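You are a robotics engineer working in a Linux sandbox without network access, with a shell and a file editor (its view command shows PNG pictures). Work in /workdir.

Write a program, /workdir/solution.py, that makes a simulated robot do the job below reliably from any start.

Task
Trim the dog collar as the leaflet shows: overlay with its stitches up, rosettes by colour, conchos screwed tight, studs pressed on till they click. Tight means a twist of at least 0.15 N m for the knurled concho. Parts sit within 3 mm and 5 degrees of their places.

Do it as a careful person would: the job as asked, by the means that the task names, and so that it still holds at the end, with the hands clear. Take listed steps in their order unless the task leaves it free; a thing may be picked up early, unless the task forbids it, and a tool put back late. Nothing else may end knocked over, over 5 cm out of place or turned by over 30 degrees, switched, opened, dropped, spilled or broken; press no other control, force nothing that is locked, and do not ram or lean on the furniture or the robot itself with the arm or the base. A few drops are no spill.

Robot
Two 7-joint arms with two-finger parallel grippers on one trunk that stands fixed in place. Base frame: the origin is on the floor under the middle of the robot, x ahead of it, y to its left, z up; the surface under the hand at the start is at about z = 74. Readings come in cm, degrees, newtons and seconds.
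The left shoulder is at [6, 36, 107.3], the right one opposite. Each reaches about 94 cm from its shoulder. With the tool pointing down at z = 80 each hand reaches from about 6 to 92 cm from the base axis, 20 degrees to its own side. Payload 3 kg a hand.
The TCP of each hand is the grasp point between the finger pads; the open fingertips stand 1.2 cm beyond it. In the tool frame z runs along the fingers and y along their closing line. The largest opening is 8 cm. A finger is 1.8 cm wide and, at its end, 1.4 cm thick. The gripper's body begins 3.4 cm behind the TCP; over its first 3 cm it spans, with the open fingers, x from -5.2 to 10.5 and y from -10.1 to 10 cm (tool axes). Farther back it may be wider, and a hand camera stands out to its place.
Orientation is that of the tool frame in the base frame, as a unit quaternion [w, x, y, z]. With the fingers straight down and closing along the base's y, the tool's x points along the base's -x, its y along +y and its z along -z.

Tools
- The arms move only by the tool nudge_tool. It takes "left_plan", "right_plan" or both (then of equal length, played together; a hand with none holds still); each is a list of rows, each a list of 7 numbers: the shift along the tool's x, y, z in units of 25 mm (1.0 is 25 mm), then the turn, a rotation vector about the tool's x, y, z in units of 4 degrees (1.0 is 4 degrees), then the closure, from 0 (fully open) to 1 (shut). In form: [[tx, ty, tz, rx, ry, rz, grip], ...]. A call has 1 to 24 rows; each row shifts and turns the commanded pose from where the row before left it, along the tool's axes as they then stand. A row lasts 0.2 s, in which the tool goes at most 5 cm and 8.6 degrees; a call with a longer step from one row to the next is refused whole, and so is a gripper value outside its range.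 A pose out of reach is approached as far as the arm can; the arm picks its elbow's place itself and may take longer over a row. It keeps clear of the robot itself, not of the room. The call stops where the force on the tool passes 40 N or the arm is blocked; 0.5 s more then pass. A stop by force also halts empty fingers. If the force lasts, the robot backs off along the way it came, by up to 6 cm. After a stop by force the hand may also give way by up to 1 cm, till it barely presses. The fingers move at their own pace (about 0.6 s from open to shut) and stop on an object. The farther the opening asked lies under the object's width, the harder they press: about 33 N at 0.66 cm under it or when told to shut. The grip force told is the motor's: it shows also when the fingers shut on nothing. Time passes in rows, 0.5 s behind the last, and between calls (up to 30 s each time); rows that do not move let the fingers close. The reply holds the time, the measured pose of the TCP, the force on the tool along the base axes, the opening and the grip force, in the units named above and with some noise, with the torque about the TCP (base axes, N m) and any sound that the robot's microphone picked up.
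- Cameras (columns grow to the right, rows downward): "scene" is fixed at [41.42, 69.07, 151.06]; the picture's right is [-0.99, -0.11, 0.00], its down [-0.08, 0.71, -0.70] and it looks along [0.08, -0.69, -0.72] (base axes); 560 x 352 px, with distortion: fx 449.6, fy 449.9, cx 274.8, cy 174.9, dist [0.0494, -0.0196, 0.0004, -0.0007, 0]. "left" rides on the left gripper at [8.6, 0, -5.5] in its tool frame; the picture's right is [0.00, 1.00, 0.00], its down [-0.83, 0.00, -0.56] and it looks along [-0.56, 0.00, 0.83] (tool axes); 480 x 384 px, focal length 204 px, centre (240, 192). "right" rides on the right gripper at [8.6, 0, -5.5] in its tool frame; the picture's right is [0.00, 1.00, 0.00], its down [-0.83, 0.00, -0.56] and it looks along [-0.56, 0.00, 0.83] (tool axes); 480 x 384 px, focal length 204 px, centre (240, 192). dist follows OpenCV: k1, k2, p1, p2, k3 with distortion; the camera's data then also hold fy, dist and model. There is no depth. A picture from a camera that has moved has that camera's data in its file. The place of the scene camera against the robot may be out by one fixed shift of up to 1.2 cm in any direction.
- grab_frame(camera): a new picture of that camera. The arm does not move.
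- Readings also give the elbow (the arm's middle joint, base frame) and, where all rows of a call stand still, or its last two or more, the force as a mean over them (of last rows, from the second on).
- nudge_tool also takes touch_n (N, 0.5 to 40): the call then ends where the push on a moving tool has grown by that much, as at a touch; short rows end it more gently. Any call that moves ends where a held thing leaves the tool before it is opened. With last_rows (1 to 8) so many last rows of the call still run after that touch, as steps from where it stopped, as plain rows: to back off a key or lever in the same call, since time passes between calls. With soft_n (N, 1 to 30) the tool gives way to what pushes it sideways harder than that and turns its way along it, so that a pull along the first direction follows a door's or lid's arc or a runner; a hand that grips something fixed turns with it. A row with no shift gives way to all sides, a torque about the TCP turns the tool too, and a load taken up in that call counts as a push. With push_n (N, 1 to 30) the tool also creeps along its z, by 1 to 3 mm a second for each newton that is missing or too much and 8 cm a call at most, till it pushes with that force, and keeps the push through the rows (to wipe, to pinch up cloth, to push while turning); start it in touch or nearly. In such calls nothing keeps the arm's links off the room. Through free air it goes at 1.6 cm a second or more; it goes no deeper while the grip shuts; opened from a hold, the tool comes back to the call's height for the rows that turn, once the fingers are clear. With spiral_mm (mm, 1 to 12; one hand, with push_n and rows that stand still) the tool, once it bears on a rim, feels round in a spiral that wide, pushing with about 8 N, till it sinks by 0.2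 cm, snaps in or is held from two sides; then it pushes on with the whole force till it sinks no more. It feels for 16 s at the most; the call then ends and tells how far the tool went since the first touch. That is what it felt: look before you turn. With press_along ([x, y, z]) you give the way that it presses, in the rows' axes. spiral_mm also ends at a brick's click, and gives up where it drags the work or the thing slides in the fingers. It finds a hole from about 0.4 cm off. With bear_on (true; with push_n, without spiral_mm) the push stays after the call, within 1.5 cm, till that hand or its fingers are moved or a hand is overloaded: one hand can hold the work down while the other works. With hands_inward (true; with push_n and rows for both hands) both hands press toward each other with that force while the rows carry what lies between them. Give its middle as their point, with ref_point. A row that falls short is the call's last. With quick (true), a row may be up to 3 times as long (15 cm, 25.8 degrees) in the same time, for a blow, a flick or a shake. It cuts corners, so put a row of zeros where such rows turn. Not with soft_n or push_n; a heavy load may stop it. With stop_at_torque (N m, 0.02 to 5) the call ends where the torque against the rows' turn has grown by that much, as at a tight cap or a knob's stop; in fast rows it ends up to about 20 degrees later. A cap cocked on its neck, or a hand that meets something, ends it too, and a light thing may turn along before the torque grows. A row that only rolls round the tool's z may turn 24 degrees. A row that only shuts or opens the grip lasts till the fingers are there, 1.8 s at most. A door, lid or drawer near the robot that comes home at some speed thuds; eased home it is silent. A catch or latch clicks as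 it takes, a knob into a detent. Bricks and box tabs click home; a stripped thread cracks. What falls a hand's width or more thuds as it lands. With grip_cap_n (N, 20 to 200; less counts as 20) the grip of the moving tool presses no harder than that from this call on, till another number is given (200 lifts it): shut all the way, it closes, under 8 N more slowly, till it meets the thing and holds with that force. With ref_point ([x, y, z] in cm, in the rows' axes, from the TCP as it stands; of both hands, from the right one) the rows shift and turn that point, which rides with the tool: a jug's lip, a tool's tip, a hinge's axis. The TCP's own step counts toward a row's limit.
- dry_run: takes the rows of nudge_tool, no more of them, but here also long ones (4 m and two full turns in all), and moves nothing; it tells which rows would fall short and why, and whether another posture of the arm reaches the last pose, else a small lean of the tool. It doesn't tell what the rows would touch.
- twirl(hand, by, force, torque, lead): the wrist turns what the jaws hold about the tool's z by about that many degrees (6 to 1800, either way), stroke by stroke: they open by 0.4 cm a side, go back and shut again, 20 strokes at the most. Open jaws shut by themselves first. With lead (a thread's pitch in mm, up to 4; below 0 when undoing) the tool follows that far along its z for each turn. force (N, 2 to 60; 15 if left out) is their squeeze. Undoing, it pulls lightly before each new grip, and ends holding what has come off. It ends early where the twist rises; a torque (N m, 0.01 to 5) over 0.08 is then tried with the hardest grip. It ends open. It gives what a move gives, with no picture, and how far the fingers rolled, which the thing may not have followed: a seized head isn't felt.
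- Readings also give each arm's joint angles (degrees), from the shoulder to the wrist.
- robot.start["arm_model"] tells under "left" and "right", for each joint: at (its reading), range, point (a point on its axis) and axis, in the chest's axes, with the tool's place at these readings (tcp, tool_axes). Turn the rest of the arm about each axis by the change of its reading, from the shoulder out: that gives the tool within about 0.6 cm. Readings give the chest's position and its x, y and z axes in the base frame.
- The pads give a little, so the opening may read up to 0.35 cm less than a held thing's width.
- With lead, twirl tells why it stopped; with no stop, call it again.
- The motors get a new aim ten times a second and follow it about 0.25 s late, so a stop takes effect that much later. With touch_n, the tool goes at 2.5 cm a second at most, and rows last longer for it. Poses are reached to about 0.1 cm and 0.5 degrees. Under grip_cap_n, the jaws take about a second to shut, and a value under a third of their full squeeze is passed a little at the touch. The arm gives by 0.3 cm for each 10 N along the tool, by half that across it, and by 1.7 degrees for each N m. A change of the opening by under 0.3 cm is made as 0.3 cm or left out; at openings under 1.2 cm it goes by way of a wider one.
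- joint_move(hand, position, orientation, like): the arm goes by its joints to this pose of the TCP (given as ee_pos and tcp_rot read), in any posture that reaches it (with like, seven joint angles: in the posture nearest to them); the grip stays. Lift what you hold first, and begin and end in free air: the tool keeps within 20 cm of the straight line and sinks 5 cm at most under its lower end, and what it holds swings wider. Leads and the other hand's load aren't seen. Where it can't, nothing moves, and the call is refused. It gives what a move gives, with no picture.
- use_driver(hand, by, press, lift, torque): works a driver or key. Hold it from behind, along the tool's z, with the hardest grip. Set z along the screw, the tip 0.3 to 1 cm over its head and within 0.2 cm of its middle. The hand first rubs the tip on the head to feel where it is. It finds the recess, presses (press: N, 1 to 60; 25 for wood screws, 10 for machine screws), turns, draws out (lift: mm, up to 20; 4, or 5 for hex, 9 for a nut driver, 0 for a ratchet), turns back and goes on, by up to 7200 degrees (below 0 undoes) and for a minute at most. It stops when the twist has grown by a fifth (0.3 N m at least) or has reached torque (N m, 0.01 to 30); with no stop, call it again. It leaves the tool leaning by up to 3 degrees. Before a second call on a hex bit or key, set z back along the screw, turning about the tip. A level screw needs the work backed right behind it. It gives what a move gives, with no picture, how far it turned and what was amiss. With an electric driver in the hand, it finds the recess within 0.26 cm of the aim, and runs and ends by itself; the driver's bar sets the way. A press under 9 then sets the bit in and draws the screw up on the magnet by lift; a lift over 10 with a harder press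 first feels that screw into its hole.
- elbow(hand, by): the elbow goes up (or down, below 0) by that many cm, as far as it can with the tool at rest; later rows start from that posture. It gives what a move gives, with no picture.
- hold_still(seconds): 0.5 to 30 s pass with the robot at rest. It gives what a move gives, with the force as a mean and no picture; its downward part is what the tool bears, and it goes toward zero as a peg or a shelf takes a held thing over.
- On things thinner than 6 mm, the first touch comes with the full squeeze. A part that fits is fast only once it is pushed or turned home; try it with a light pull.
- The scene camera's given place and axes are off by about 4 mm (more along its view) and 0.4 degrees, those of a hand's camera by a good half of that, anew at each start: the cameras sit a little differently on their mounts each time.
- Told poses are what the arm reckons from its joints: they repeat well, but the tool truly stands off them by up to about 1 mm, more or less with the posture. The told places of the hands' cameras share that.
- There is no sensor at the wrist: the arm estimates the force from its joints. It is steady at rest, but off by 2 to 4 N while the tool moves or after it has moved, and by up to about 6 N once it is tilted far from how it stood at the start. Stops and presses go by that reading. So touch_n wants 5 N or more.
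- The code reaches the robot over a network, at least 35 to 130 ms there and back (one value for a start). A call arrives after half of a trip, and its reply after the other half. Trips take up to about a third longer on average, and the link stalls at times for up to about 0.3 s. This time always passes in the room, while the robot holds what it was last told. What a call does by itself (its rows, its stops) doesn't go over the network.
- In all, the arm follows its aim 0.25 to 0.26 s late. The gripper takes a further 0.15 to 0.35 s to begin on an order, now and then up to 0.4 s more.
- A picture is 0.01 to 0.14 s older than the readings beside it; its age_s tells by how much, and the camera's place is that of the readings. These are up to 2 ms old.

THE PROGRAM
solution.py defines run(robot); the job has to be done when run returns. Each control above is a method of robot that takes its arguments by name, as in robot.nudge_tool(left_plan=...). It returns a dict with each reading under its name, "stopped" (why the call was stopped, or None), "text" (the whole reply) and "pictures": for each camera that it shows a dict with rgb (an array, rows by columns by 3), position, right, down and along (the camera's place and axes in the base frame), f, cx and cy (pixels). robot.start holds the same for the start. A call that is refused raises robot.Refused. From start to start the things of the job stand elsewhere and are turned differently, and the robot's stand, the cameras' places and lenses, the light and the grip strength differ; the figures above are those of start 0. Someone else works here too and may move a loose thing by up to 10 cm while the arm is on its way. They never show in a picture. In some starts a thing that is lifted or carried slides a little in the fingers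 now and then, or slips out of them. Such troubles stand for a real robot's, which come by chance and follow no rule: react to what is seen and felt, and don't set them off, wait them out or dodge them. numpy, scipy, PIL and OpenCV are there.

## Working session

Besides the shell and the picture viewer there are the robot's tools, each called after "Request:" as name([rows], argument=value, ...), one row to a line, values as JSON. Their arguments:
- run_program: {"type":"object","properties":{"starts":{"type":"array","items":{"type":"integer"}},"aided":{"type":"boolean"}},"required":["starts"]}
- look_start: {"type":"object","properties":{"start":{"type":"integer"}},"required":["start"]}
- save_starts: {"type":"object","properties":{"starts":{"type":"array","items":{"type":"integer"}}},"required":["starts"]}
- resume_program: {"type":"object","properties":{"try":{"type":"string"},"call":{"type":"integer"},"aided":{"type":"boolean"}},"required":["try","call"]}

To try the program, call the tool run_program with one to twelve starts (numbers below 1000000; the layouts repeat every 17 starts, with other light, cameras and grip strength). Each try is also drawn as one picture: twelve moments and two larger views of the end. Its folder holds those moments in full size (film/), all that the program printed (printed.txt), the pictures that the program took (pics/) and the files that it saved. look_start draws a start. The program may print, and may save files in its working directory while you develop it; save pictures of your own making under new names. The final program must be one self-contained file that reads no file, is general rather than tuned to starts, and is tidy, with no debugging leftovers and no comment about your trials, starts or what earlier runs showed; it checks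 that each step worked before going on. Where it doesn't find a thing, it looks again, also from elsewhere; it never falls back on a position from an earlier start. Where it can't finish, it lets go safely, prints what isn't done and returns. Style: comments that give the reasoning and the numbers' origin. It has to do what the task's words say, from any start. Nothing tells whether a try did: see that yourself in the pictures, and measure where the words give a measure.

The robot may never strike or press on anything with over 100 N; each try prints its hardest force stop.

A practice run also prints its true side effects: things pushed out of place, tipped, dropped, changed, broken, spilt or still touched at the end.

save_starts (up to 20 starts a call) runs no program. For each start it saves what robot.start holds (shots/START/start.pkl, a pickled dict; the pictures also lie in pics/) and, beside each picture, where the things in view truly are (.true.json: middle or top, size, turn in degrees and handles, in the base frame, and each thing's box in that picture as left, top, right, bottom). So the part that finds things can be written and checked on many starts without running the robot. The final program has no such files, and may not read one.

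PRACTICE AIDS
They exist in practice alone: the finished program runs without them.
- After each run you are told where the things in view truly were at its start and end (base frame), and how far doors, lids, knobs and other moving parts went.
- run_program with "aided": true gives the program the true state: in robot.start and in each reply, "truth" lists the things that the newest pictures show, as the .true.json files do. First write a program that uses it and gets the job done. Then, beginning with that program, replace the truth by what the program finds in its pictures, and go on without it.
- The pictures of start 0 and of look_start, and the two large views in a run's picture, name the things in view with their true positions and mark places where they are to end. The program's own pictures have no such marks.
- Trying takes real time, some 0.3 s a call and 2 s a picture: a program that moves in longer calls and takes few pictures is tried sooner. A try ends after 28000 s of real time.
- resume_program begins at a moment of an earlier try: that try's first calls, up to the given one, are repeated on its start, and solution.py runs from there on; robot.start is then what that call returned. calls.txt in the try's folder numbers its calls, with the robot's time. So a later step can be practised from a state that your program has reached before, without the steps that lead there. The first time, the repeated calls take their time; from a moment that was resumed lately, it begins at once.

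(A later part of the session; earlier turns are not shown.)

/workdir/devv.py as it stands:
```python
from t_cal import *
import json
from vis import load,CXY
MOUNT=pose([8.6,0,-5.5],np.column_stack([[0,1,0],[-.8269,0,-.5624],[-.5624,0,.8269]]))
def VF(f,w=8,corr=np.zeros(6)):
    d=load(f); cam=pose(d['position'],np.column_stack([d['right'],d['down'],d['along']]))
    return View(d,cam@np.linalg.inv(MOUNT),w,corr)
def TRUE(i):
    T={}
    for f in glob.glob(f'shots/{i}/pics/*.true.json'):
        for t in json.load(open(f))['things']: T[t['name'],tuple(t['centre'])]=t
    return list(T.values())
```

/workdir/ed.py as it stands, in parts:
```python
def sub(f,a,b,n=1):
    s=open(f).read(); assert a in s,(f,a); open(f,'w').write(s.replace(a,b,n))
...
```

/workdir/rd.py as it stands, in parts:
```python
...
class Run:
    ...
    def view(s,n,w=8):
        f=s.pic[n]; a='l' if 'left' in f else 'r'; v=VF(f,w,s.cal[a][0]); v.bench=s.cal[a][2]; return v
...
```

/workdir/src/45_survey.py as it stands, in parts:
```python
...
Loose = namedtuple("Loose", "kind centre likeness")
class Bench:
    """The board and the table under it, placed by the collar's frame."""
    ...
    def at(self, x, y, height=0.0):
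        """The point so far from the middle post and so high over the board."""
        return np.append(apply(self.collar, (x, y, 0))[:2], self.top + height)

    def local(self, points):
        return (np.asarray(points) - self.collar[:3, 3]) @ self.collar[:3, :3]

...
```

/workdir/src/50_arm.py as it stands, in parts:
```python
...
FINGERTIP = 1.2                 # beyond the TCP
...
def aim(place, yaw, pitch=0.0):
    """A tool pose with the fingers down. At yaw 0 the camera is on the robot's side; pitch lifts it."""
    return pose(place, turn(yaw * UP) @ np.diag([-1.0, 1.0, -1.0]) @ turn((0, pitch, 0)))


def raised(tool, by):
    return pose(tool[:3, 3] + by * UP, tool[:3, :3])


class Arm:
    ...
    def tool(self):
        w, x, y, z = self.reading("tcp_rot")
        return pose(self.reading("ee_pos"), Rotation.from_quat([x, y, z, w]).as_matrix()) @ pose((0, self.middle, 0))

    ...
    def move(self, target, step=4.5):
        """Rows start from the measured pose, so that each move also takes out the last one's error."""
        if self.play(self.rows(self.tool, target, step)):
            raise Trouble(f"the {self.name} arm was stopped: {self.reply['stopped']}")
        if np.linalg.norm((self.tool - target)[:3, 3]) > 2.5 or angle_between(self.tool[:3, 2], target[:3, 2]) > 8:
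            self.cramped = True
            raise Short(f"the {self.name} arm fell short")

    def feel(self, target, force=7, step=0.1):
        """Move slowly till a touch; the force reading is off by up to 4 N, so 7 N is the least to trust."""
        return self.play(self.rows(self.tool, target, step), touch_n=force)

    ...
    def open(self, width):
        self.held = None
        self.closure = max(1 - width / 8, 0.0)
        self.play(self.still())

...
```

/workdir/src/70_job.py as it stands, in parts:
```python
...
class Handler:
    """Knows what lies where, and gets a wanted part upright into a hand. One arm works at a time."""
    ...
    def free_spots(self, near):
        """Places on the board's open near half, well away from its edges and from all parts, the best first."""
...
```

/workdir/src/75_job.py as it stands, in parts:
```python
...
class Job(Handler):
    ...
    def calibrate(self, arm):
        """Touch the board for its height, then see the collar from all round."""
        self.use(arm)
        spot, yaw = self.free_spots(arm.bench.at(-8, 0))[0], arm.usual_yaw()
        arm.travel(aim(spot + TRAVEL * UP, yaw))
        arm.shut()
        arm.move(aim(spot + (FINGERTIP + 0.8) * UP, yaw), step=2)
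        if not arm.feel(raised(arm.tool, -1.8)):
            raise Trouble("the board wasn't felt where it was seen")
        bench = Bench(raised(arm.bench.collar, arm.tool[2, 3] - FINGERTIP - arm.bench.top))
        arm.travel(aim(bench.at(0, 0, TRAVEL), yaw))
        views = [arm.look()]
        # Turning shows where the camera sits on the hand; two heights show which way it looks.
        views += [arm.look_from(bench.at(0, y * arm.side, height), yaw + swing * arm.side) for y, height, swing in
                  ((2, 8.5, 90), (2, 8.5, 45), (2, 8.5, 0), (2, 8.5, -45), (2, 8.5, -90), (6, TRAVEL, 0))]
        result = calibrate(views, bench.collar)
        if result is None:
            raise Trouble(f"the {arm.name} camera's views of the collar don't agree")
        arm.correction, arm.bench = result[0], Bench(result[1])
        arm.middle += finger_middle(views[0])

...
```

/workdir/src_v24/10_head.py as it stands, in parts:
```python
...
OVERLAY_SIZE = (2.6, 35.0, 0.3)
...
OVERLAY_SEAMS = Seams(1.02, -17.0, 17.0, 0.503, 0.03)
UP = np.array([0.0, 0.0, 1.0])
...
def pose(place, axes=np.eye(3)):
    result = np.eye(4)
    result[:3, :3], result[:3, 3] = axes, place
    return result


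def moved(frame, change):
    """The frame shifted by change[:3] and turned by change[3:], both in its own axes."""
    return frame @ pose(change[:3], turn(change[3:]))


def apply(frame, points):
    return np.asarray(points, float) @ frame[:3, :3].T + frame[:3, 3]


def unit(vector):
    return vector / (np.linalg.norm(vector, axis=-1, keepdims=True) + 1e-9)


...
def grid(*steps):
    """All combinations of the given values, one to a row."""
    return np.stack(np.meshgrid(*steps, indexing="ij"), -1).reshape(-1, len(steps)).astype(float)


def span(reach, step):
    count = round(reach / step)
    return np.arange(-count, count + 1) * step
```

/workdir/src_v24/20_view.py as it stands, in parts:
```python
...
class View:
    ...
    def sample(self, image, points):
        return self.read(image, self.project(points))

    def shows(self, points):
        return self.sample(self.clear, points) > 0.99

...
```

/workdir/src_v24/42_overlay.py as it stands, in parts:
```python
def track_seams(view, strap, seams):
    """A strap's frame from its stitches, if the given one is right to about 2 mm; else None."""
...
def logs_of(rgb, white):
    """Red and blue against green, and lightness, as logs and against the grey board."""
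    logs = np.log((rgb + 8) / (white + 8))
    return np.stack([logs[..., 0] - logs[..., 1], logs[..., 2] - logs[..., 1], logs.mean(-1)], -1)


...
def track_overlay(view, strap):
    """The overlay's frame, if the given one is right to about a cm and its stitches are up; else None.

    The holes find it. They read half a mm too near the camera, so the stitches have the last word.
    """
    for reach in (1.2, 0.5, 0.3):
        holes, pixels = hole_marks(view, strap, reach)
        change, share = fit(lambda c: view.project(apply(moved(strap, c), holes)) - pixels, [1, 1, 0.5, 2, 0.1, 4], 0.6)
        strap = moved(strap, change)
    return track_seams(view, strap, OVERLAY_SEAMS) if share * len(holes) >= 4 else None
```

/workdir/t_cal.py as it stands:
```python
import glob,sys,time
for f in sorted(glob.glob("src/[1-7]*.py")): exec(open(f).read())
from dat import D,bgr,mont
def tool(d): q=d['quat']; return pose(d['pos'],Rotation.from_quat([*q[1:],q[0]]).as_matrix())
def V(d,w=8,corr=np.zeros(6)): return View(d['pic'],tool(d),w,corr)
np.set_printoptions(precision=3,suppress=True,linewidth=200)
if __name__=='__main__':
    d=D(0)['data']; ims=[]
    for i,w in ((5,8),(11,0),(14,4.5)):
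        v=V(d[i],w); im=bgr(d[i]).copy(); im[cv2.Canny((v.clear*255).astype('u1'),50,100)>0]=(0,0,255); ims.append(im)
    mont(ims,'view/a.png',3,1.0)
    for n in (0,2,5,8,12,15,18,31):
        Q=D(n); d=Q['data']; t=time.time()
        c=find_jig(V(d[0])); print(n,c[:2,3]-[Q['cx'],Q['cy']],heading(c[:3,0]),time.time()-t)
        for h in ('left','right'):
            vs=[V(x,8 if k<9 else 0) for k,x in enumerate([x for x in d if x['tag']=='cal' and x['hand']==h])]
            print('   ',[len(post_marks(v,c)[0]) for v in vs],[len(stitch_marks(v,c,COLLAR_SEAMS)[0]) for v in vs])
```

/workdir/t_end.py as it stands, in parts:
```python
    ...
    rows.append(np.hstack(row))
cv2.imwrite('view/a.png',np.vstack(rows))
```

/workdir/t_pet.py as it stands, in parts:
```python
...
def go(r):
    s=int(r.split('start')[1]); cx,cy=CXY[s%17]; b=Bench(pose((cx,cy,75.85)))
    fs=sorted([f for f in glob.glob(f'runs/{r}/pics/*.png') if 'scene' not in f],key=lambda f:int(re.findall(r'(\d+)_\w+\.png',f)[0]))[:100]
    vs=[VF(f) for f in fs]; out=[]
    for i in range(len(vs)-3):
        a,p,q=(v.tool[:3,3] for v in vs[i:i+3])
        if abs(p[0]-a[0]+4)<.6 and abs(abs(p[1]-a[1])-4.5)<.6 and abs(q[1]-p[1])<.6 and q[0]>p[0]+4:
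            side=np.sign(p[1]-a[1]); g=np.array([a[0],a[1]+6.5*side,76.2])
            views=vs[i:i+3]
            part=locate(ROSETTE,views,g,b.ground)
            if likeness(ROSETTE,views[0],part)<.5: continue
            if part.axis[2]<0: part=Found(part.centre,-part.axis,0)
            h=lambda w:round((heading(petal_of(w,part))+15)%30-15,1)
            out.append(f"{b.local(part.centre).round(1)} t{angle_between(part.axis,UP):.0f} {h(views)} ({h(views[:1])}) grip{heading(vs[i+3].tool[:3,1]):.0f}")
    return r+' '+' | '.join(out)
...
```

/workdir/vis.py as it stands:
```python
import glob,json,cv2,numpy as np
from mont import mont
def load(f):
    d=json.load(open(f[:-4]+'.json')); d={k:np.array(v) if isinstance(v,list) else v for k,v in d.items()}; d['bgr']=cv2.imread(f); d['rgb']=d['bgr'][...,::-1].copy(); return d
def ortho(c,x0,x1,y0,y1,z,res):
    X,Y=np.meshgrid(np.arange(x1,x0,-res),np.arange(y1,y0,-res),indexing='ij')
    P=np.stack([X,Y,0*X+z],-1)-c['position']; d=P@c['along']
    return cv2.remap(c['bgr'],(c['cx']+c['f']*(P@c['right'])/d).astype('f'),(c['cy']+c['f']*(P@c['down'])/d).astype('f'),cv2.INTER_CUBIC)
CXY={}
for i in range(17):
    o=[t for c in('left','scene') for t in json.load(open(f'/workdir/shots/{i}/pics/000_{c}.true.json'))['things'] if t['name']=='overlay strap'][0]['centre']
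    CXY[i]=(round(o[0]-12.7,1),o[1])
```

```bash
cd /workdir; grep -a -A12 "DROP" runs/028_start3/log.txt | grep -a -v " loose " | cut -c1-150 | head -16; echo ======; grep -a -v " cal \|thread\| sat " runs/028_start8/log.txt | sed 's/j56.*//' | cut -c1-230 | head -40; echo =====; grep -a "Once more\|DROP" runs/028_start10/log.txt
```

```text
DROP red rosette at 3.7 9.9
Once more: induced drop.
#194 t215 24:24 l sat 2 None [0.19, 0.31, 0.25] TRUE red leat d=[ 4.05  3.64 -0.45] tilt 10 yaw -99.0
#204 t222 24:34 l inspect red rosette [66.13 16.45 75.6 ] tilt 0 hd 0 [1.03 0.45 0.42] TRUE red leat d=[-0.03  0.05  0.3 ] tilt 10 yaw -99.0
#215 t236 24:49 l pick [-0.45  0.    1.11] [ 0.  0. -1.] yaw -173 pitch 0 w 3.27 44.8 j56 [-36.0, 39.4]
#223 t247 25:16 l put_down [54.45 16.87 75.48] pitch 0 j56 [-38.8, 28.3]
#233 t255 25:27 l inspect red rosette [54.05 16.89 75.6 ] tilt 0 hd 0 [1.49 1.17 1.11] TRUE red leat d=[-0.05  0.01  0.  ] tilt 0 yaw -112.0
#244 t266 25:40 l pick [-0.03  0.    1.2 ] [ 0. -0. -1.] yaw -82 pitch 0 w 3.3 44.6 j56 [-21.2, 22.9]
#253 t277 25:58 l thread True sunk 1.07 of 0.95 col [-0.05 -0.07  0.03] TRUE red leat d=[ 0.04 -0.06  0.13] tilt 3 yaw -107.0
#260 t282 26:04 l sat 2 -0.02 [0.65] TRUE red leat d=[-0.05 -0.06  0.05] tilt 0 yaw -114.0
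#272 t294 26:17 r inspect cream rosette [ 68.92 -15.44  76.42] tilt 0 hd 0 [0.92 0.87 0.86] TRUE cream le d=[ 0.08 -0.06 -0.02] tilt 0 yaw -90.0
#283 t305 26:26 r pick [-0.03  0.    0.78] [ 0.  0. -1.] yaw 91 pitch 0 w 3.46 44.3 j56 [0.7, 37.5]
--
DROP red rosette at -1.1 -6.8
Once more: induced drop.
#348 t372 27:44 r sat -2 None [0.06, 0.32, 0.34] TRUE red leat d=[-1.63 -0.54  0.33] tilt 25 yaw -76.0
======
#8 t8 19:28 l loose cre(7,-22)1.5 red(7,-14)1.3 tea(7,6)1.1 red(7,14)1.0 tea(7,22)0.9 con(-10,2)1.1 stu(-9,-14)0.7 stu(-7,-16)0.7 stu(-7,-8)0.7 con(-10,21)0.4 con(-7,15)0.3
#11 t13 19:34 l loose red(7,14)1.1 tea(7,6)0.9 tea(7,22)0.9 con(-10,3)0.7 con(-13,13)0.6 stu(-12,-7)0.6 con(-16,2)0.5 stu(-7,-7)0.4 con(-10,21)0.3 con(-7,16)0.3 cre(7,-22)1.5 red(7,-14)1.3 stu(-9,-14)0.7 stu(-7,-16)0.7
#42 t52 20:37 r loose cre(8,-22)1.4 red(8,-14)1.0 stu(-12,-13)0.9 stu(-12,-8)0.8 stu(-7,-8)0.8 stu(-10,-14)0.8 stu(-7,-16)0.7 con(-7,16)0.7 stu(-19,-16)0.6 con(-13,12)0.4 con(-16,2)0.4 con(-10,3)0.3 red(7,14)1.1 tea(7,6)0.9 tea(7,
#75 t93 21:25 r colours ('teal rosette', 'red rosette', 'cream rosette', 'red rosette', 'teal rosette')
#94 t112 21:50 r pick [ 0.   -0.    0.76] [ 0.  0. -1.] yaw 90 pitch 0 w 2.54 20.3 
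#106 t126 22:12 r overlay TRUE overlay  d=[ 0.04 -0.11 -0.03] tilt 0 yaw -90.0
#115 t133 22:21 r inspect teal rosette [63.95  2.55 76.36] tilt 0 hd 0 [0.77 0.81 0.81] TRUE teal lea d=[ 0.05 -0.05  0.05] tilt 0 yaw -90.0
#126 t144 22:31 r pick [-0.01  0.    0.97] [-0. -0. -1.] yaw 90 pitch -0 w 3.5 20.0 
#154 t175 23:05 l inspect red rosette [64.13 10.47 76.35] tilt 0 hd 0 [0.87 0.97 0.92] TRUE red leat d=[-0.13  0.03  0.05] tilt 0 yaw -90.0
#165 t186 23:17 l pick [-0.05 -0.    0.92] [-0.  0. -1.] yaw -90 pitch -0 w 3.5 19.8 
DROP red rosette at 5.0 7.8
Once more: induced drop.
#174 t197 23:32 l loose cre(7,-22)1.3 red(5,8)1.1 red(7,-14)1.1 tea(7,22)1.0 stu(-7,-8)0.8 con(-7,16)0.4 con(-2,-18)0.4 stu(-13,-13)0.9 stu(-13,-8)0.8 stu(-10,-14)0.8 stu(-7,-16)0.7 stu(-19,-16)0.6 con(-13,12)0.4 con(-16,2)0.4 con
#203 t224 24:02 l inspect red rosette [62.17  4.18 75.68] tilt 0 hd 0 [0.81 0.89 0.86] TRUE red leat d=[-0.17  0.02 -0.08] tilt 0 yaw -100.0
#214 t238 24:15 l pick [0.  0.  1.1] [ 0.  0. -1.] yaw -10 pitch 0 w 3.49 20.4 
#242 t269 25:02 r inspect cream rosette [ 63.95 -25.46  76.41] tilt 0 hd 0 [0.83 0.76 0.77] TRUE cream le d=[ 0.05 -0.04 -0.01] tilt 0 yaw -90.0
#253 t280 25:15 r pick [ 0.03 -0.    0.8 ] [-0.01 -0.   -1.  ] yaw 90 pitch -0 w 3.5 19.8 
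#279 t306 25:55 r inspect red rosette [ 63.95 -17.4   76.34] tilt 0 hd 0 [0.64 0.94 0.6 ] TRUE red leat d=[ 0.05 -0.1   0.06] tilt 0 yaw -90.0
#290 t317 26:06 r pick [-0.02 -0.    0.99] [ 0.  0. -1.] yaw 90 pitch 0 w 3.5 20.4 
DROP red rosette at 5.0 -3.7
Once more: induced drop.
#299 t328 26:19 r loose red(5,-4)1.6 tea(7,22)0.8 stu(-10,-15)1.2 stu(-7,-8)1.1 stu(-7,-16)1.0 con(-7,16)0.4 stu(-12,-13)0.9 stu(-12,-8)0.8 stu(-19,-16)0.6 con(-13,12)0.4 con(-16,1)0.4 con(-10,2)0.3 con(-10,21)0.3
#328 t355 26:45 r inspect red rosette [61.94 -7.07 75.63] tilt 0 hd 0 [1.01 0.97 0.81] TRUE red leat d=[ 0.06 -0.13 -0.03] tilt 0 yaw -83.0
#339 t369 26:57 r pick [0.02 0.   1.1 ] [ 0. -0. -1.] yaw 7 pitch 0 w 3.49 20.1 
   #349 nudge_tool t383 [57.0, -9.77, 77.48] F [2.4, -1.0, 1.5] w 3.49 ['the right tool went since the first touch: [-0.08, -0.03, -0.96]', 'stopped in row 3 (right hand): it sank and bears again, or is held from two sides; the co
#368 t402 27:57 l inspect teal rosette [64.11 18.54 76.39] tilt 0 hd 0 [0.92 1.   0.88] TRUE teal lea d=[-0.11 -0.04  0.01] tilt 0 yaw -90.0
#379 t413 28:08 l pick [-0.02 -0.    0.99] [ 0.  0. -1.] yaw -90 pitch 0 w 3.5 20.3 
ALL DONE
=====
DROP red rosette at -1.1 7.5
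Once more: induced drop.
Once more: the fingers find no room at the red rosette.
Once more: the fingers find no room at the red rosette.
Once more: the fingers find no room at the red rosette.
DROP red rosette at 1.4 -8.2
Once more: induced drop.
Once more: the fingers find no room at the red rosette.
```

```bash
cd /workdir && cat > t_r.py <<'EOF'
from devv import *
import re
r='028_start8'
fs=sorted([f for f in glob.glob(f'runs/{r}/pics/*.png') if 'scene' not in f],key=lambda f:int(re.findall(r'(\d+)_\w+\.png',f)[0]))
ims=[]
for f in fs:
    n=re.findall(r'(\d+_\w)\w+\.png',f)[0]; v=VF(f); c=np.array([46.,-4,76.1])
    if v.shows(c+grid((-1,1),(-3,3),[0])).all() and unit(c-v.eye)[2]<-0.4:
        g=grid(np.linspace(4,-4,80),np.linspace(6,-6,120),[0]).reshape(80,120,3)+c
        im=v.sample(v.rgb,g)[...,::-1].astype('u1').copy(); cv2.putText(im,n,(2,12),0,.4,(0,255,255)); ims.append(im)
ims+= [ims[0]*0]*(-len(ims)%10)
cv2.imwrite('view/a.png',np.vstack([np.hstack(ims[i:i+10]) for i in range(0,len(ims),10)]))
EOF
timeout 200 python3 t_r.py
```

```text
(no output)
```

View /workdir/view/a.png

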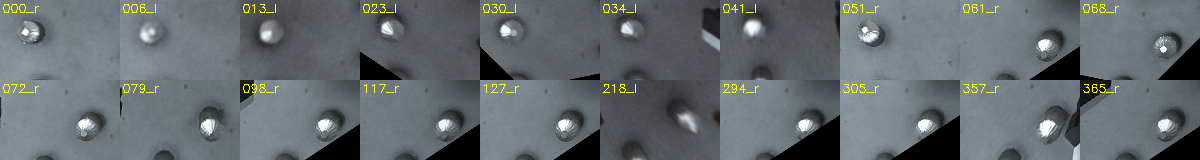

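```bash
cd /workdir && for r in 024 028; do grep -a " cal \| loose " runs/${r}_start8/log.txt | head -5 | cut -c1-170; echo; done; sed -n 40,54p runs/028_start8/calls.txt | tr '\n' ';'; cat > t_r.py <<'EOF'
from devv import *
import re
l=[x for x in open('runs/028_start8/log.txt') if x.startswith('#42 ')][0]
b=Bench(pose((57,-3.5,75.85)))
class R: start={'left_joint angles':0,'right_joint angles':0}
h=Handler(R); h.arm=h.arms[1]; h.arm.bench=b
N=dict(cre='cream rosette',red='red rosette',tea='teal rosette',con='concho',stu='stud')
h.loose=[Loose(N[k],b.at(int(x),int(y),.6),float(s)) for k,x,y,s in re.findall(r'(\w+)\((-?\d+),(-?\d+)\)([\d.]+)',l)]
print([b.local(s)[:2] for s in h.free_spots(b.at(-8,0))[:3]])
EOF
timeout 100 python3 t_r.py
```

```text
#8 t8 42:29 l loose cre(7,-22)1.6 red(7,-14)1.2 tea(7,6)1.1 red(7,14)0.9 tea(7,22)0.9 con(-10,2)1.2 stu(-7,-16)0.7 stu(-7,-8)0.7 stu(-10,-14)0.7 con(-7,16)0.3
#11 t14 42:39 l loose red(7,14)1.1 tea(7,6)0.9 tea(7,22)0.9 con(-13,13)0.7 stu(-12,-7)0.6 con(-10,3)0.5 stu(-7,-7)0.5 con(-16,2)0.4 con(-10,22)0.3 con(-7,16)0.2 cre(7,-22
#37 t46 43:35 l cal [-0.06  0.13 -0.15 -0.08 -0.15 -0.01] mid 0.08 [57.15 -3.56 75.93] yaw 0.14
#42 t54 43:48 r loose cre(7,-22)1.3 red(7,-14)1.0 stu(-12,-8)1.0 stu(-12,-13)1.0 stu(-10,-14)0.8 stu(-7,-8)0.8 stu(-7,-16)0.7 con(-7,16)0.6 stu(-19,-16)0.6 con(-13,13)0.4
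#68 t86 44:50 r cal [-0.22 -0.1  -0.24 -0.   -0.14  0.11] mid 0.07 [56.95 -3.4  75.87] yaw 0.04

#8 t8 19:28 l loose cre(7,-22)1.5 red(7,-14)1.3 tea(7,6)1.1 red(7,14)1.0 tea(7,22)0.9 con(-10,2)1.1 stu(-9,-14)0.7 stu(-7,-16)0.7 stu(-7,-8)0.7 con(-10,21)0.4 con(-7,15)0
#11 t13 19:34 l loose red(7,14)1.1 tea(7,6)0.9 tea(7,22)0.9 con(-10,3)0.7 con(-13,13)0.6 stu(-12,-7)0.6 con(-16,2)0.5 stu(-7,-7)0.4 con(-10,21)0.3 con(-7,16)0.3 cre(7,-22
#37 t44 20:24 l cal [-0.08  0.1  -0.15 -0.16 -0.08  0.07] mid 0.06 [57.14 -3.54 75.93] yaw 0.04
#42 t52 20:37 r loose cre(8,-22)1.4 red(8,-14)1.0 stu(-12,-13)0.9 stu(-12,-8)0.8 stu(-7,-8)0.8 stu(-10,-14)0.8 stu(-7,-16)0.7 con(-7,16)0.7 stu(-19,-16)0.6 con(-13,12)0.4
#68 t85 21:16 r cal [-0.23 -0.06 -0.23  0.13 -0.1   0.12] mid 0.06 [56.96 -3.39 75.88] yaw 0.04

40 50.7 s nudge_tool;41 51.5 s nudge_tool;42 51.6 s grab_frame;43 56.0 s nudge_tool;44 58.0 s nudge_tool;45 59.0 s nudge_tool;46 61.8 s nudge_tool;47 62.6 s nudge_tool;48 64.5 s nudge_tool;49 66.0 s nudge_tool;50 66.1 s grab_frame;51 69.1 s nudge_tool;52 70.5 s nudge_tool;53 70.6 s grab_frame;54 72.4 s nudge_tool;[array([-7.5,  9. ]), array([-9., -3.]), array([-10.5,  -3. ])]
```

```bash
cd /workdir && cat > /tmp/fix.py <<'EOF'
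from ed import sub
sub('src/75_job.py', '''        arm.move(aim(spot + (FINGERTIP + 0.8) * UP, yaw), step=2)
        if not arm.feel(raised(arm.tool, -1.8)):
''', '''        touch = aim(spot + FINGERTIP * UP, yaw)
        arm.move(raised(touch, 2.2), step=2)
        if arm.feel(raised(touch, 0.8), step=0.3) or not arm.feel(raised(touch, -1.0)):     # any higher, it's a part
''')
sub('src/42_overlay.py', '''    return track_seams(view, strap, OVERLAY_SEAMS) if share * len(holes) >= 4 else None
''', '''    return track_seams(view, strap, OVERLAY_SEAMS) if share * len(holes) >= 4 else None


def end_step(view, strap):
    """By how much the redness drops at the overlay's far end. Only this tells a frame that's off by whole holes."""
    way = np.sign((strap[:3, 3] - view.eye) @ strap[:3, 1])
    patches = (grid(span(0.6, 0.3), way * (OVERLAY_SIZE[1] / 2 + beyond + span(0.6, 0.3)), [0]) for beyond in (-1.6, 1.6))
    leather, ground = (np.median(logs_of(view.sample(view.rgb, apply(strap, p)), 0)[:, 0]) for p in patches)
    return leather - ground
''')
EOF
PYTHONPATH=. python3 /tmp/fix.py; cat > t_r.py <<'EOF'
from devv import *
import re
for r in sorted(glob.glob('runs/02[5678]_start*')):
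    s=int(r.split('start')[1]); cx,cy=CXY[s%17]
    fs=sorted([f for f in glob.glob(f'{r}/pics/*.png') if 'scene' not in f],key=lambda f:int(re.findall(r'(\d+)_\w+\.png',f)[0]))[:36]
    st=pose((cx+12.7,cy,76.45)); out=[]
    for f in fs:
        v=VF(f,6.0)
        if abs(v.tool[0,3]-cx-11.5)<1 and abs(v.tool[1,3]-cy)<1 and v.tool[2,3]<84:
            way=np.sign((st[:3,3]-v.eye)[1])
            out.append('%.2f shown %d off %.2f'%(end_step(v,st),v.shows(apply(st,grid((-.6,.6),way*np.array([15.3,19.7]),[0]))).sum(),max(end_step(v,moved(st,(0,k*3.2,0,0,0,0))) for k in (-2,-1,1,2))))
    print(r[5:],out)
EOF
OMP_NUM_THREADS=1 timeout 300 python3 t_r.py
```

```text
025_start204 ['0.46 shown 4 off 0.01', '0.45 shown 4 off 0.01']
025_start205 ['0.48 shown 4 off 0.00', '0.47 shown 4 off 0.00']
025_start206 ['0.47 shown 4 off 0.01', '0.45 shown 4 off 0.02']
025_start207 ['0.55 shown 4 off 0.02', '0.54 shown 4 off 0.02']
026_start208 ['0.48 shown 4 off 0.03', '0.46 shown 4 off 0.05']
026_start209 ['0.47 shown 4 off 0.00', '0.47 shown 4 off -0.00']
026_start211 ['0.54 shown 4 off 0.02', '0.54 shown 4 off 0.03']
026_start216 ['0.57 shown 4 off 0.03', '0.57 shown 4 off 0.03']
027_start210 ['0.43 shown 4 off 0.02', '0.43 shown 4 off 0.02']
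027_start212 ['0.45 shown 4 off 0.01', '0.45 shown 4 off 0.01']
027_start213 ['0.33 shown 4 off 0.02', '0.33 shown 4 off 0.01']
027_start215 ['0.54 shown 4 off 0.01', '0.53 shown 4 off 0.02']
027_start218 ['0.44 shown 4 off 0.00', '0.35 shown 4 off 0.00']
027_start219 ['0.46 shown 4 off 0.00', '0.45 shown 4 off 0.02']
027_start220 ['0.46 shown 4 off -0.00', '0.46 shown 4 off 0.00']
027_start221 ['0.47 shown 4 off 0.01', '0.46 shown 4 off 0.01']
028_start10 ['0.56 shown 4 off 0.04', '0.57 shown 4 off 0.02']
028_start13 ['0.44 shown 4 off 0.01', '0.44 shown 4 off 0.00']
028_start16 ['0.47 shown 4 off 0.01', '0.47 shown 4 off 0.01']
028_start3 ['0.54 shown 4 off 0.02', '0.54 shown 4 off 0.01']
028_start4 ['0.48 shown 4 off 0.01', '0.45 shown 4 off 0.02']
028_start6 ['0.44 shown 4 off 0.04', '0.46 shown 4 off 0.02']
028_start8 ['0.47 shown 4 off 0.02', '0.48 shown 4 off 0.00']
028_start9 ['0.45 shown 4 off 0.01', '0.47 shown 4 off 0.00']
```

```bash
cd /workdir && ls && wc -l src/*.py && grep -n "end_step" -r src && grep -n "def take_overlay" -A70 src/70_job.py src/75_job.py | head -150
```

```text
base0.py
build.sh
cal.pkl
cases.pkl
dat.py
dev_log.py
dev_tail.py
devv.py
ed.py
ev.sh
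exp1.py
final_a.py.txt
lg.sh
loc1.pkl
loc2.pkl
mont.py
pics
q1.py
rd.py
rows.pkl
runs
shots
sm.sh
solution.py
src
src_v14
src_v18
src_v21
src_v24
start0
t_b.py
t_cal.py
t_e.py
t_end.py
t_f.py
t_g.py
t_h.py
t_h2.py
t_j.py
t_k.py
t_k2.py
t_l.py
t_m.py
t_o.py
t_o2.py
t_p.py
t_pet.py
t_q.py
t_r.py
t_s.py
t_u.py
t_u2.py
t_v.py
t_w.py
t_x.py
t_y.py
t_z.py
twin.pkl
twin2.pkl
view
vis.py
x_look.py
x_ov.py
x_reach.py
x_ro.py
xa.py
xb.py
xd.py
xs.py
xs2.py
   84 src/10_head.py
   82 src/20_view.py
  196 src/30_shape.py
  120 src/40_collar.py
   84 src/42_overlay.py
  118 src/45_survey.py
   39 src/47_leaflet.py
  221 src/50_arm.py
  126 src/60_grasp.py
  256 src/70_job.py
  322 src/75_job.py
   12 src/80_run.py
 1660 total
src/42_overlay.py:77:def end_step(view, strap):
src/75_job.py:119:    def take_overlay(self):
src/75_job.py-120-        """Pick the overlay up by its middle."""
src/75_job.py-121-        for x, y in ((4, 0), (0, 6), (0, -6), (-8, 0), (-14, 0)):
src/75_job.py-122-            rough = find_overlay(self.arm.look_from(self.arm.bench.at(x, y, 25), 0), self.arm.bench)
src/75_job.py-123-            if rough is not None:
src/75_job.py-124-                break
src/75_job.py-125-        else:
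src/75_job.py-126-            raise Trouble("the overlay isn't to be seen")
src/75_job.py-127-        arm = self.use_for(rough[:3, 3], self.post(0))
src/75_job.py-128-        bench, strap = arm.bench, rough
src/75_job.py-129-        arm.travel(aim(bench.at(0, 0, TRAVEL), arm.usual_yaw()))          # the overlay will hide the collar here
src/75_job.py-130-        self.see_collar()
src/75_job.py-131-        self.tried.append(rough[:3, 3])
src/75_job.py-132-        # The leaflet leans over the board's far edge, within the gripper's half width of the overlay.
src/75_job.py-133-        # So the hand stays back, opened wide, and its far finger draws the overlay along the rests.
src/75_job.py-134-        x, y, _ = bench.local(rough[:3, 3])
src/75_job.py-135-        back = np.clip(x - 11.5, 0, 1.5)
src/75_job.py-136-        along = POST_PITCH / 2 - y % POST_PITCH if abs(x) < 4.5 else 0    # by the collar, the fingers go between posts
src/75_job.py-137-        arm.open(OVERLAY_SIZE[0] + 1.0 + 2 * back)
src/75_job.py-138-
src/75_job.py-139-        def grip_on(frame):
src/75_job.py-140-            return aim(apply(frame, (-back, along, FINGERTIP - OVERLAY_SIZE[2] - 0.15)), arm.usual_yaw(frame))
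src/75_job.py-141-
src/75_job.py-142-        for height in (5, 4):
src/75_job.py-143-            arm.travel(raised(grip_on(strap), height))
src/75_job.py-144-            strap = track_overlay(arm.look(), strap)
src/75_job.py-145-            if strap is None:
src/75_job.py-146-                if count_near(self.tried, rough[:3, 3]) > 1:
src/75_job.py-147-                    self.grope_for_overlay(grip_on(rough))
src/75_job.py-148-                raise Trouble("the overlay doesn't lie flat where it was seen")
src/75_job.py-149-        grip = grip_on(strap)
src/75_job.py-150-        grip[2, 3] = max(grip[2, 3], self.floors_under(grip).max() + FINGERTIP + 0.06)
src/75_job.py-151-        self.reach_down(grip, "overlay")
src/75_job.py-152-        arm.open(OVERLAY_SIZE[0] + 0.5)
src/75_job.py-153-        arm.grasp("overlay", OVERLAY_SIZE[0], strap[:3, 3], UP)
src/75_job.py-154-        if self.rests is None:
src/75_job.py-155-            self.rests = arm.held.origin
src/75_job.py-156-
src/75_job.py-157-    def floors_under(self, grip):
src/75_job.py-158-        """The height of board or bare jig under each finger's way to the overlay's edge."""
src/75_job.py-159-        bench = self.arm.bench
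src/75_job.py-160-        return bench.top + COLLAR_THICK * bench.within(apply(grip, grid([0], (-2.2, 2.2), [0])), *JIG, 0.9)
src/75_job.py-161-
src/75_job.py-162-    def grope_for_overlay(self, grip):
src/75_job.py-163-        """A leaning overlay can't be measured. Take it as low as each finger gets, to lay it on its rests again."""
src/75_job.py-164-        arm, floors = self.arm, self.floors_under(grip)
src/75_job.py-165-        opening = OVERLAY_SIZE[0] + 1.6
src/75_job.py-166-        grip = moved(grip, (0, 0, 0, np.degrees((floors[0] - floors[1]) / opening), 0, 0))
src/75_job.py-167-        grip[2, 3] = floors.mean() + FINGERTIP + 0.15
src/75_job.py-168-        arm.open(opening)
src/75_job.py-169-        arm.move(raised(grip, 3), step=2)
src/75_job.py-170-        if arm.feel(grip, step=0.25):
src/75_job.py-171-            arm.move(raised(arm.tool, 0.25))
src/75_job.py-172-        arm.grasp("overlay", OVERLAY_SIZE[0] - 0.1, arm.tool[:3, 3], UP)  # it is narrower for its lean
src/75_job.py-173-
src/75_job.py-174-    def mount_overlay(self):
src/75_job.py-175-        self.take_overlay()
src/75_job.py-176-        arm, seat = self.arm, raised(self.collar, OVERLAY_SIZE[2])
src/75_job.py-177-        # A third of a degree uses up the holes' play at the outer posts, so the later tries feel for it.
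src/75_job.py-178-        for twist in (0, 0, 0.3, -0.3):
src/75_job.py-179-            arm.travel(aim(arm.bench.at(0, 0, TRAVEL), arm.usual_yaw()))
src/75_job.py-180-            strap = track_overlay(arm.look(), pose(apply(arm.tool, arm.held.centre), seat[:3, :3]))
src/75_job.py-181-            if strap is None:
src/75_job.py-182-                raise Trouble("the overlay has shifted in the fingers")
src/75_job.py-183-            tool = moved(seat, (0, 0, 0, 0, 0, twist)) @ np.linalg.inv(strap) @ arm.tool
src/75_job.py-184-            if self.thread_on(raised(tool, TALL_POST), TALL_POST - 0.25):     # then the fingertips meet the collar
src/75_job.py-185-                break
src/75_job.py-186-        else:
src/75_job.py-187-            raise Trouble("the overlay doesn't go over the posts")
src/75_job.py-188-        arm.open(OVERLAY_SIZE[0] + 0.9)
src/75_job.py-189-        arm.move(raised(arm.tool, 4.5), step=1.5)
```

```bash
cd /workdir && cat src/42_overlay.py; cat ed.py; cat build.sh
```

```text
def track_seams(view, strap, seams):
    """A strap's frame from its stitches, if the given one is right to about 2 mm; else None."""
    # The collar lies flat in its jig, where it can shift by a mm. The overlay may hang askew.
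    leeway = [0.2, 0.2, 0.05, 0.1, 0.1, 0.4] if seams is COLLAR_SEAMS else [0.2, 0.2, 0.1, 0.4, 0.1, 0.4]
    for _ in range(2):
        points, pixels = stitch_marks(view, strap, seams)
        change, share = fit(lambda c: view.project(apply(moved(strap, c), points)) - pixels, leeway, 0.4)
        strap = moved(strap, change)
    return strap if len(points) >= 5 and share > 0.6 else None


def logs_of(rgb, white):
    """Red and blue against green, and lightness, as logs and against the grey board."""
    logs = np.log((rgb + 8) / (white + 8))
    return np.stack([logs[..., 0] - logs[..., 1], logs[..., 2] - logs[..., 1], logs.mean(-1)], -1)


def is_orange(logs):
    """The overlay gives about 0.55 and -0.55; wood and brass are less red, red leather is bluer."""
    return (logs[..., 0] > 0.38) & (logs[..., 1] < -0.25)


def find_overlay(view, bench):
    """The overlay's rough frame, on its top face; None unless its whole length shows."""
    cell = 0.1
    xs, ys = np.arange(BOARD_X[0] - 4, BOARD_X[1] + 1.5, cell), np.arange(*BOARD_Y, cell)
    points = apply(bench.collar, grid(xs, ys, [0.6])).reshape(len(xs), len(ys), 3)
    orange = is_orange(logs_of(view.sample(view.rgb, points), bench.white(view))) & view.shows(points)
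    orange = cv2.morphologyEx(orange.astype(np.uint8), cv2.MORPH_CLOSE, np.ones((5, 45)))     # a rosette may lie on it
    count, labels = cv2.connectedComponents(cv2.morphologyEx(orange, cv2.MORPH_OPEN, np.ones((11, 11))))
    if count < 2:
        return None
    strap = points[labels == 1 + np.bincount(labels.ravel())[1:].argmax()]
    middle = strap.mean(0)
    along = np.linalg.eigh(np.cov(strap.T))[1][:, -1]
    along *= np.sign(along @ bench.collar[:3, 1])
    ends = np.percentile((strap - middle) @ along, (0.3, 99.7))
    if abs(ends[1] - ends[0] - OVERLAY_SIZE[1]) > 2.5:
        return None
    return pose(middle + ends.mean() * along, turn((heading(along) - 90) * UP))


def hole_marks(view, strap, reach):
    """The overlay's holes in its own frame, and the pixels where the picture has them."""
    holes, pixels = [], []
    shifts = grid(span(reach, 0.04), span(reach, 0.04), [0])
    circle = np.array(directions([90], 45))
    red = np.log(view.rgb[..., 0] + 25)
    for hole in grid([0], np.arange(-5, 6) * POST_PITCH, [0]):
        places = hole + shifts
        if view.depth(apply(strap, hole)) > 20 or view.shows(apply(strap, places)).mean() < 0.6:
            continue
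        inside, around = (view.sample(red, apply(strap, places[:, None] + r * circle)) for r in (0.13, 0.45))
        # Capped, so that the hole's wall counts as much as the darker ground seen through it.
        darker = np.minimum(np.percentile(around, 25, axis=1)[:, None] - inside, 0.35).mean(1)
        darker *= view.shows(apply(strap, places))
        near = np.linalg.norm(places - places[darker.argmax()], axis=1) < 0.3
        weight = np.maximum(darker - 0.5 * darker.max(), 0) * near
        if darker.max() > 0.12:
            holes.append(hole)
            pixels.append(view.project(apply(strap, weight @ places / weight.sum())))
    return np.reshape(holes, (-1, 3)), np.reshape(pixels, (-1, 2))


def track_overlay(view, strap):
    """The overlay's frame, if the given one is right to about a cm and its stitches are up; else None.

    The holes find it. They read half a mm too near the camera, so the stitches have the last word.
    """
    for reach in (1.2, 0.5, 0.3):
        holes, pixels = hole_marks(view, strap, reach)
        change, share = fit(lambda c: view.project(apply(moved(strap, c), holes)) - pixels, [1, 1, 0.5, 2, 0.1, 4], 0.6)
        strap = moved(strap, change)
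    return track_seams(view, strap, OVERLAY_SEAMS) if share * len(holes) >= 4 else None


def end_step(view, strap):
    """By how much the redness drops at the overlay's far end. Only this tells a frame that's off by whole holes."""
    way = np.sign((strap[:3, 3] - view.eye) @ strap[:3, 1])
    patches = (grid(span(0.6, 0.3), way * (OVERLAY_SIZE[1] / 2 + beyond + span(0.6, 0.3)), [0]) for beyond in (-1.6, 1.6))
    leather, ground = (np.median(logs_of(view.sample(view.rgb, apply(strap, p)), 0)[:, 0]) for p in patches)
    return leather - ground


def sub(f,a,b,n=1):
    s=open(f).read(); assert a in s,(f,a); open(f,'w').write(s.replace(a,b,n))
def between(f,a,b,new):
    s=open(f).read(); i=s.index(a); j=s.index(b,i) if b else len(s); open(f,'w').write(s[:i]+new+s[j:])
#!/bin/bash
cd /workdir; cat src/[1-7]*.py dev_log.py dev_tail.py $1 > solution.py; python3 -c "import solution"
```

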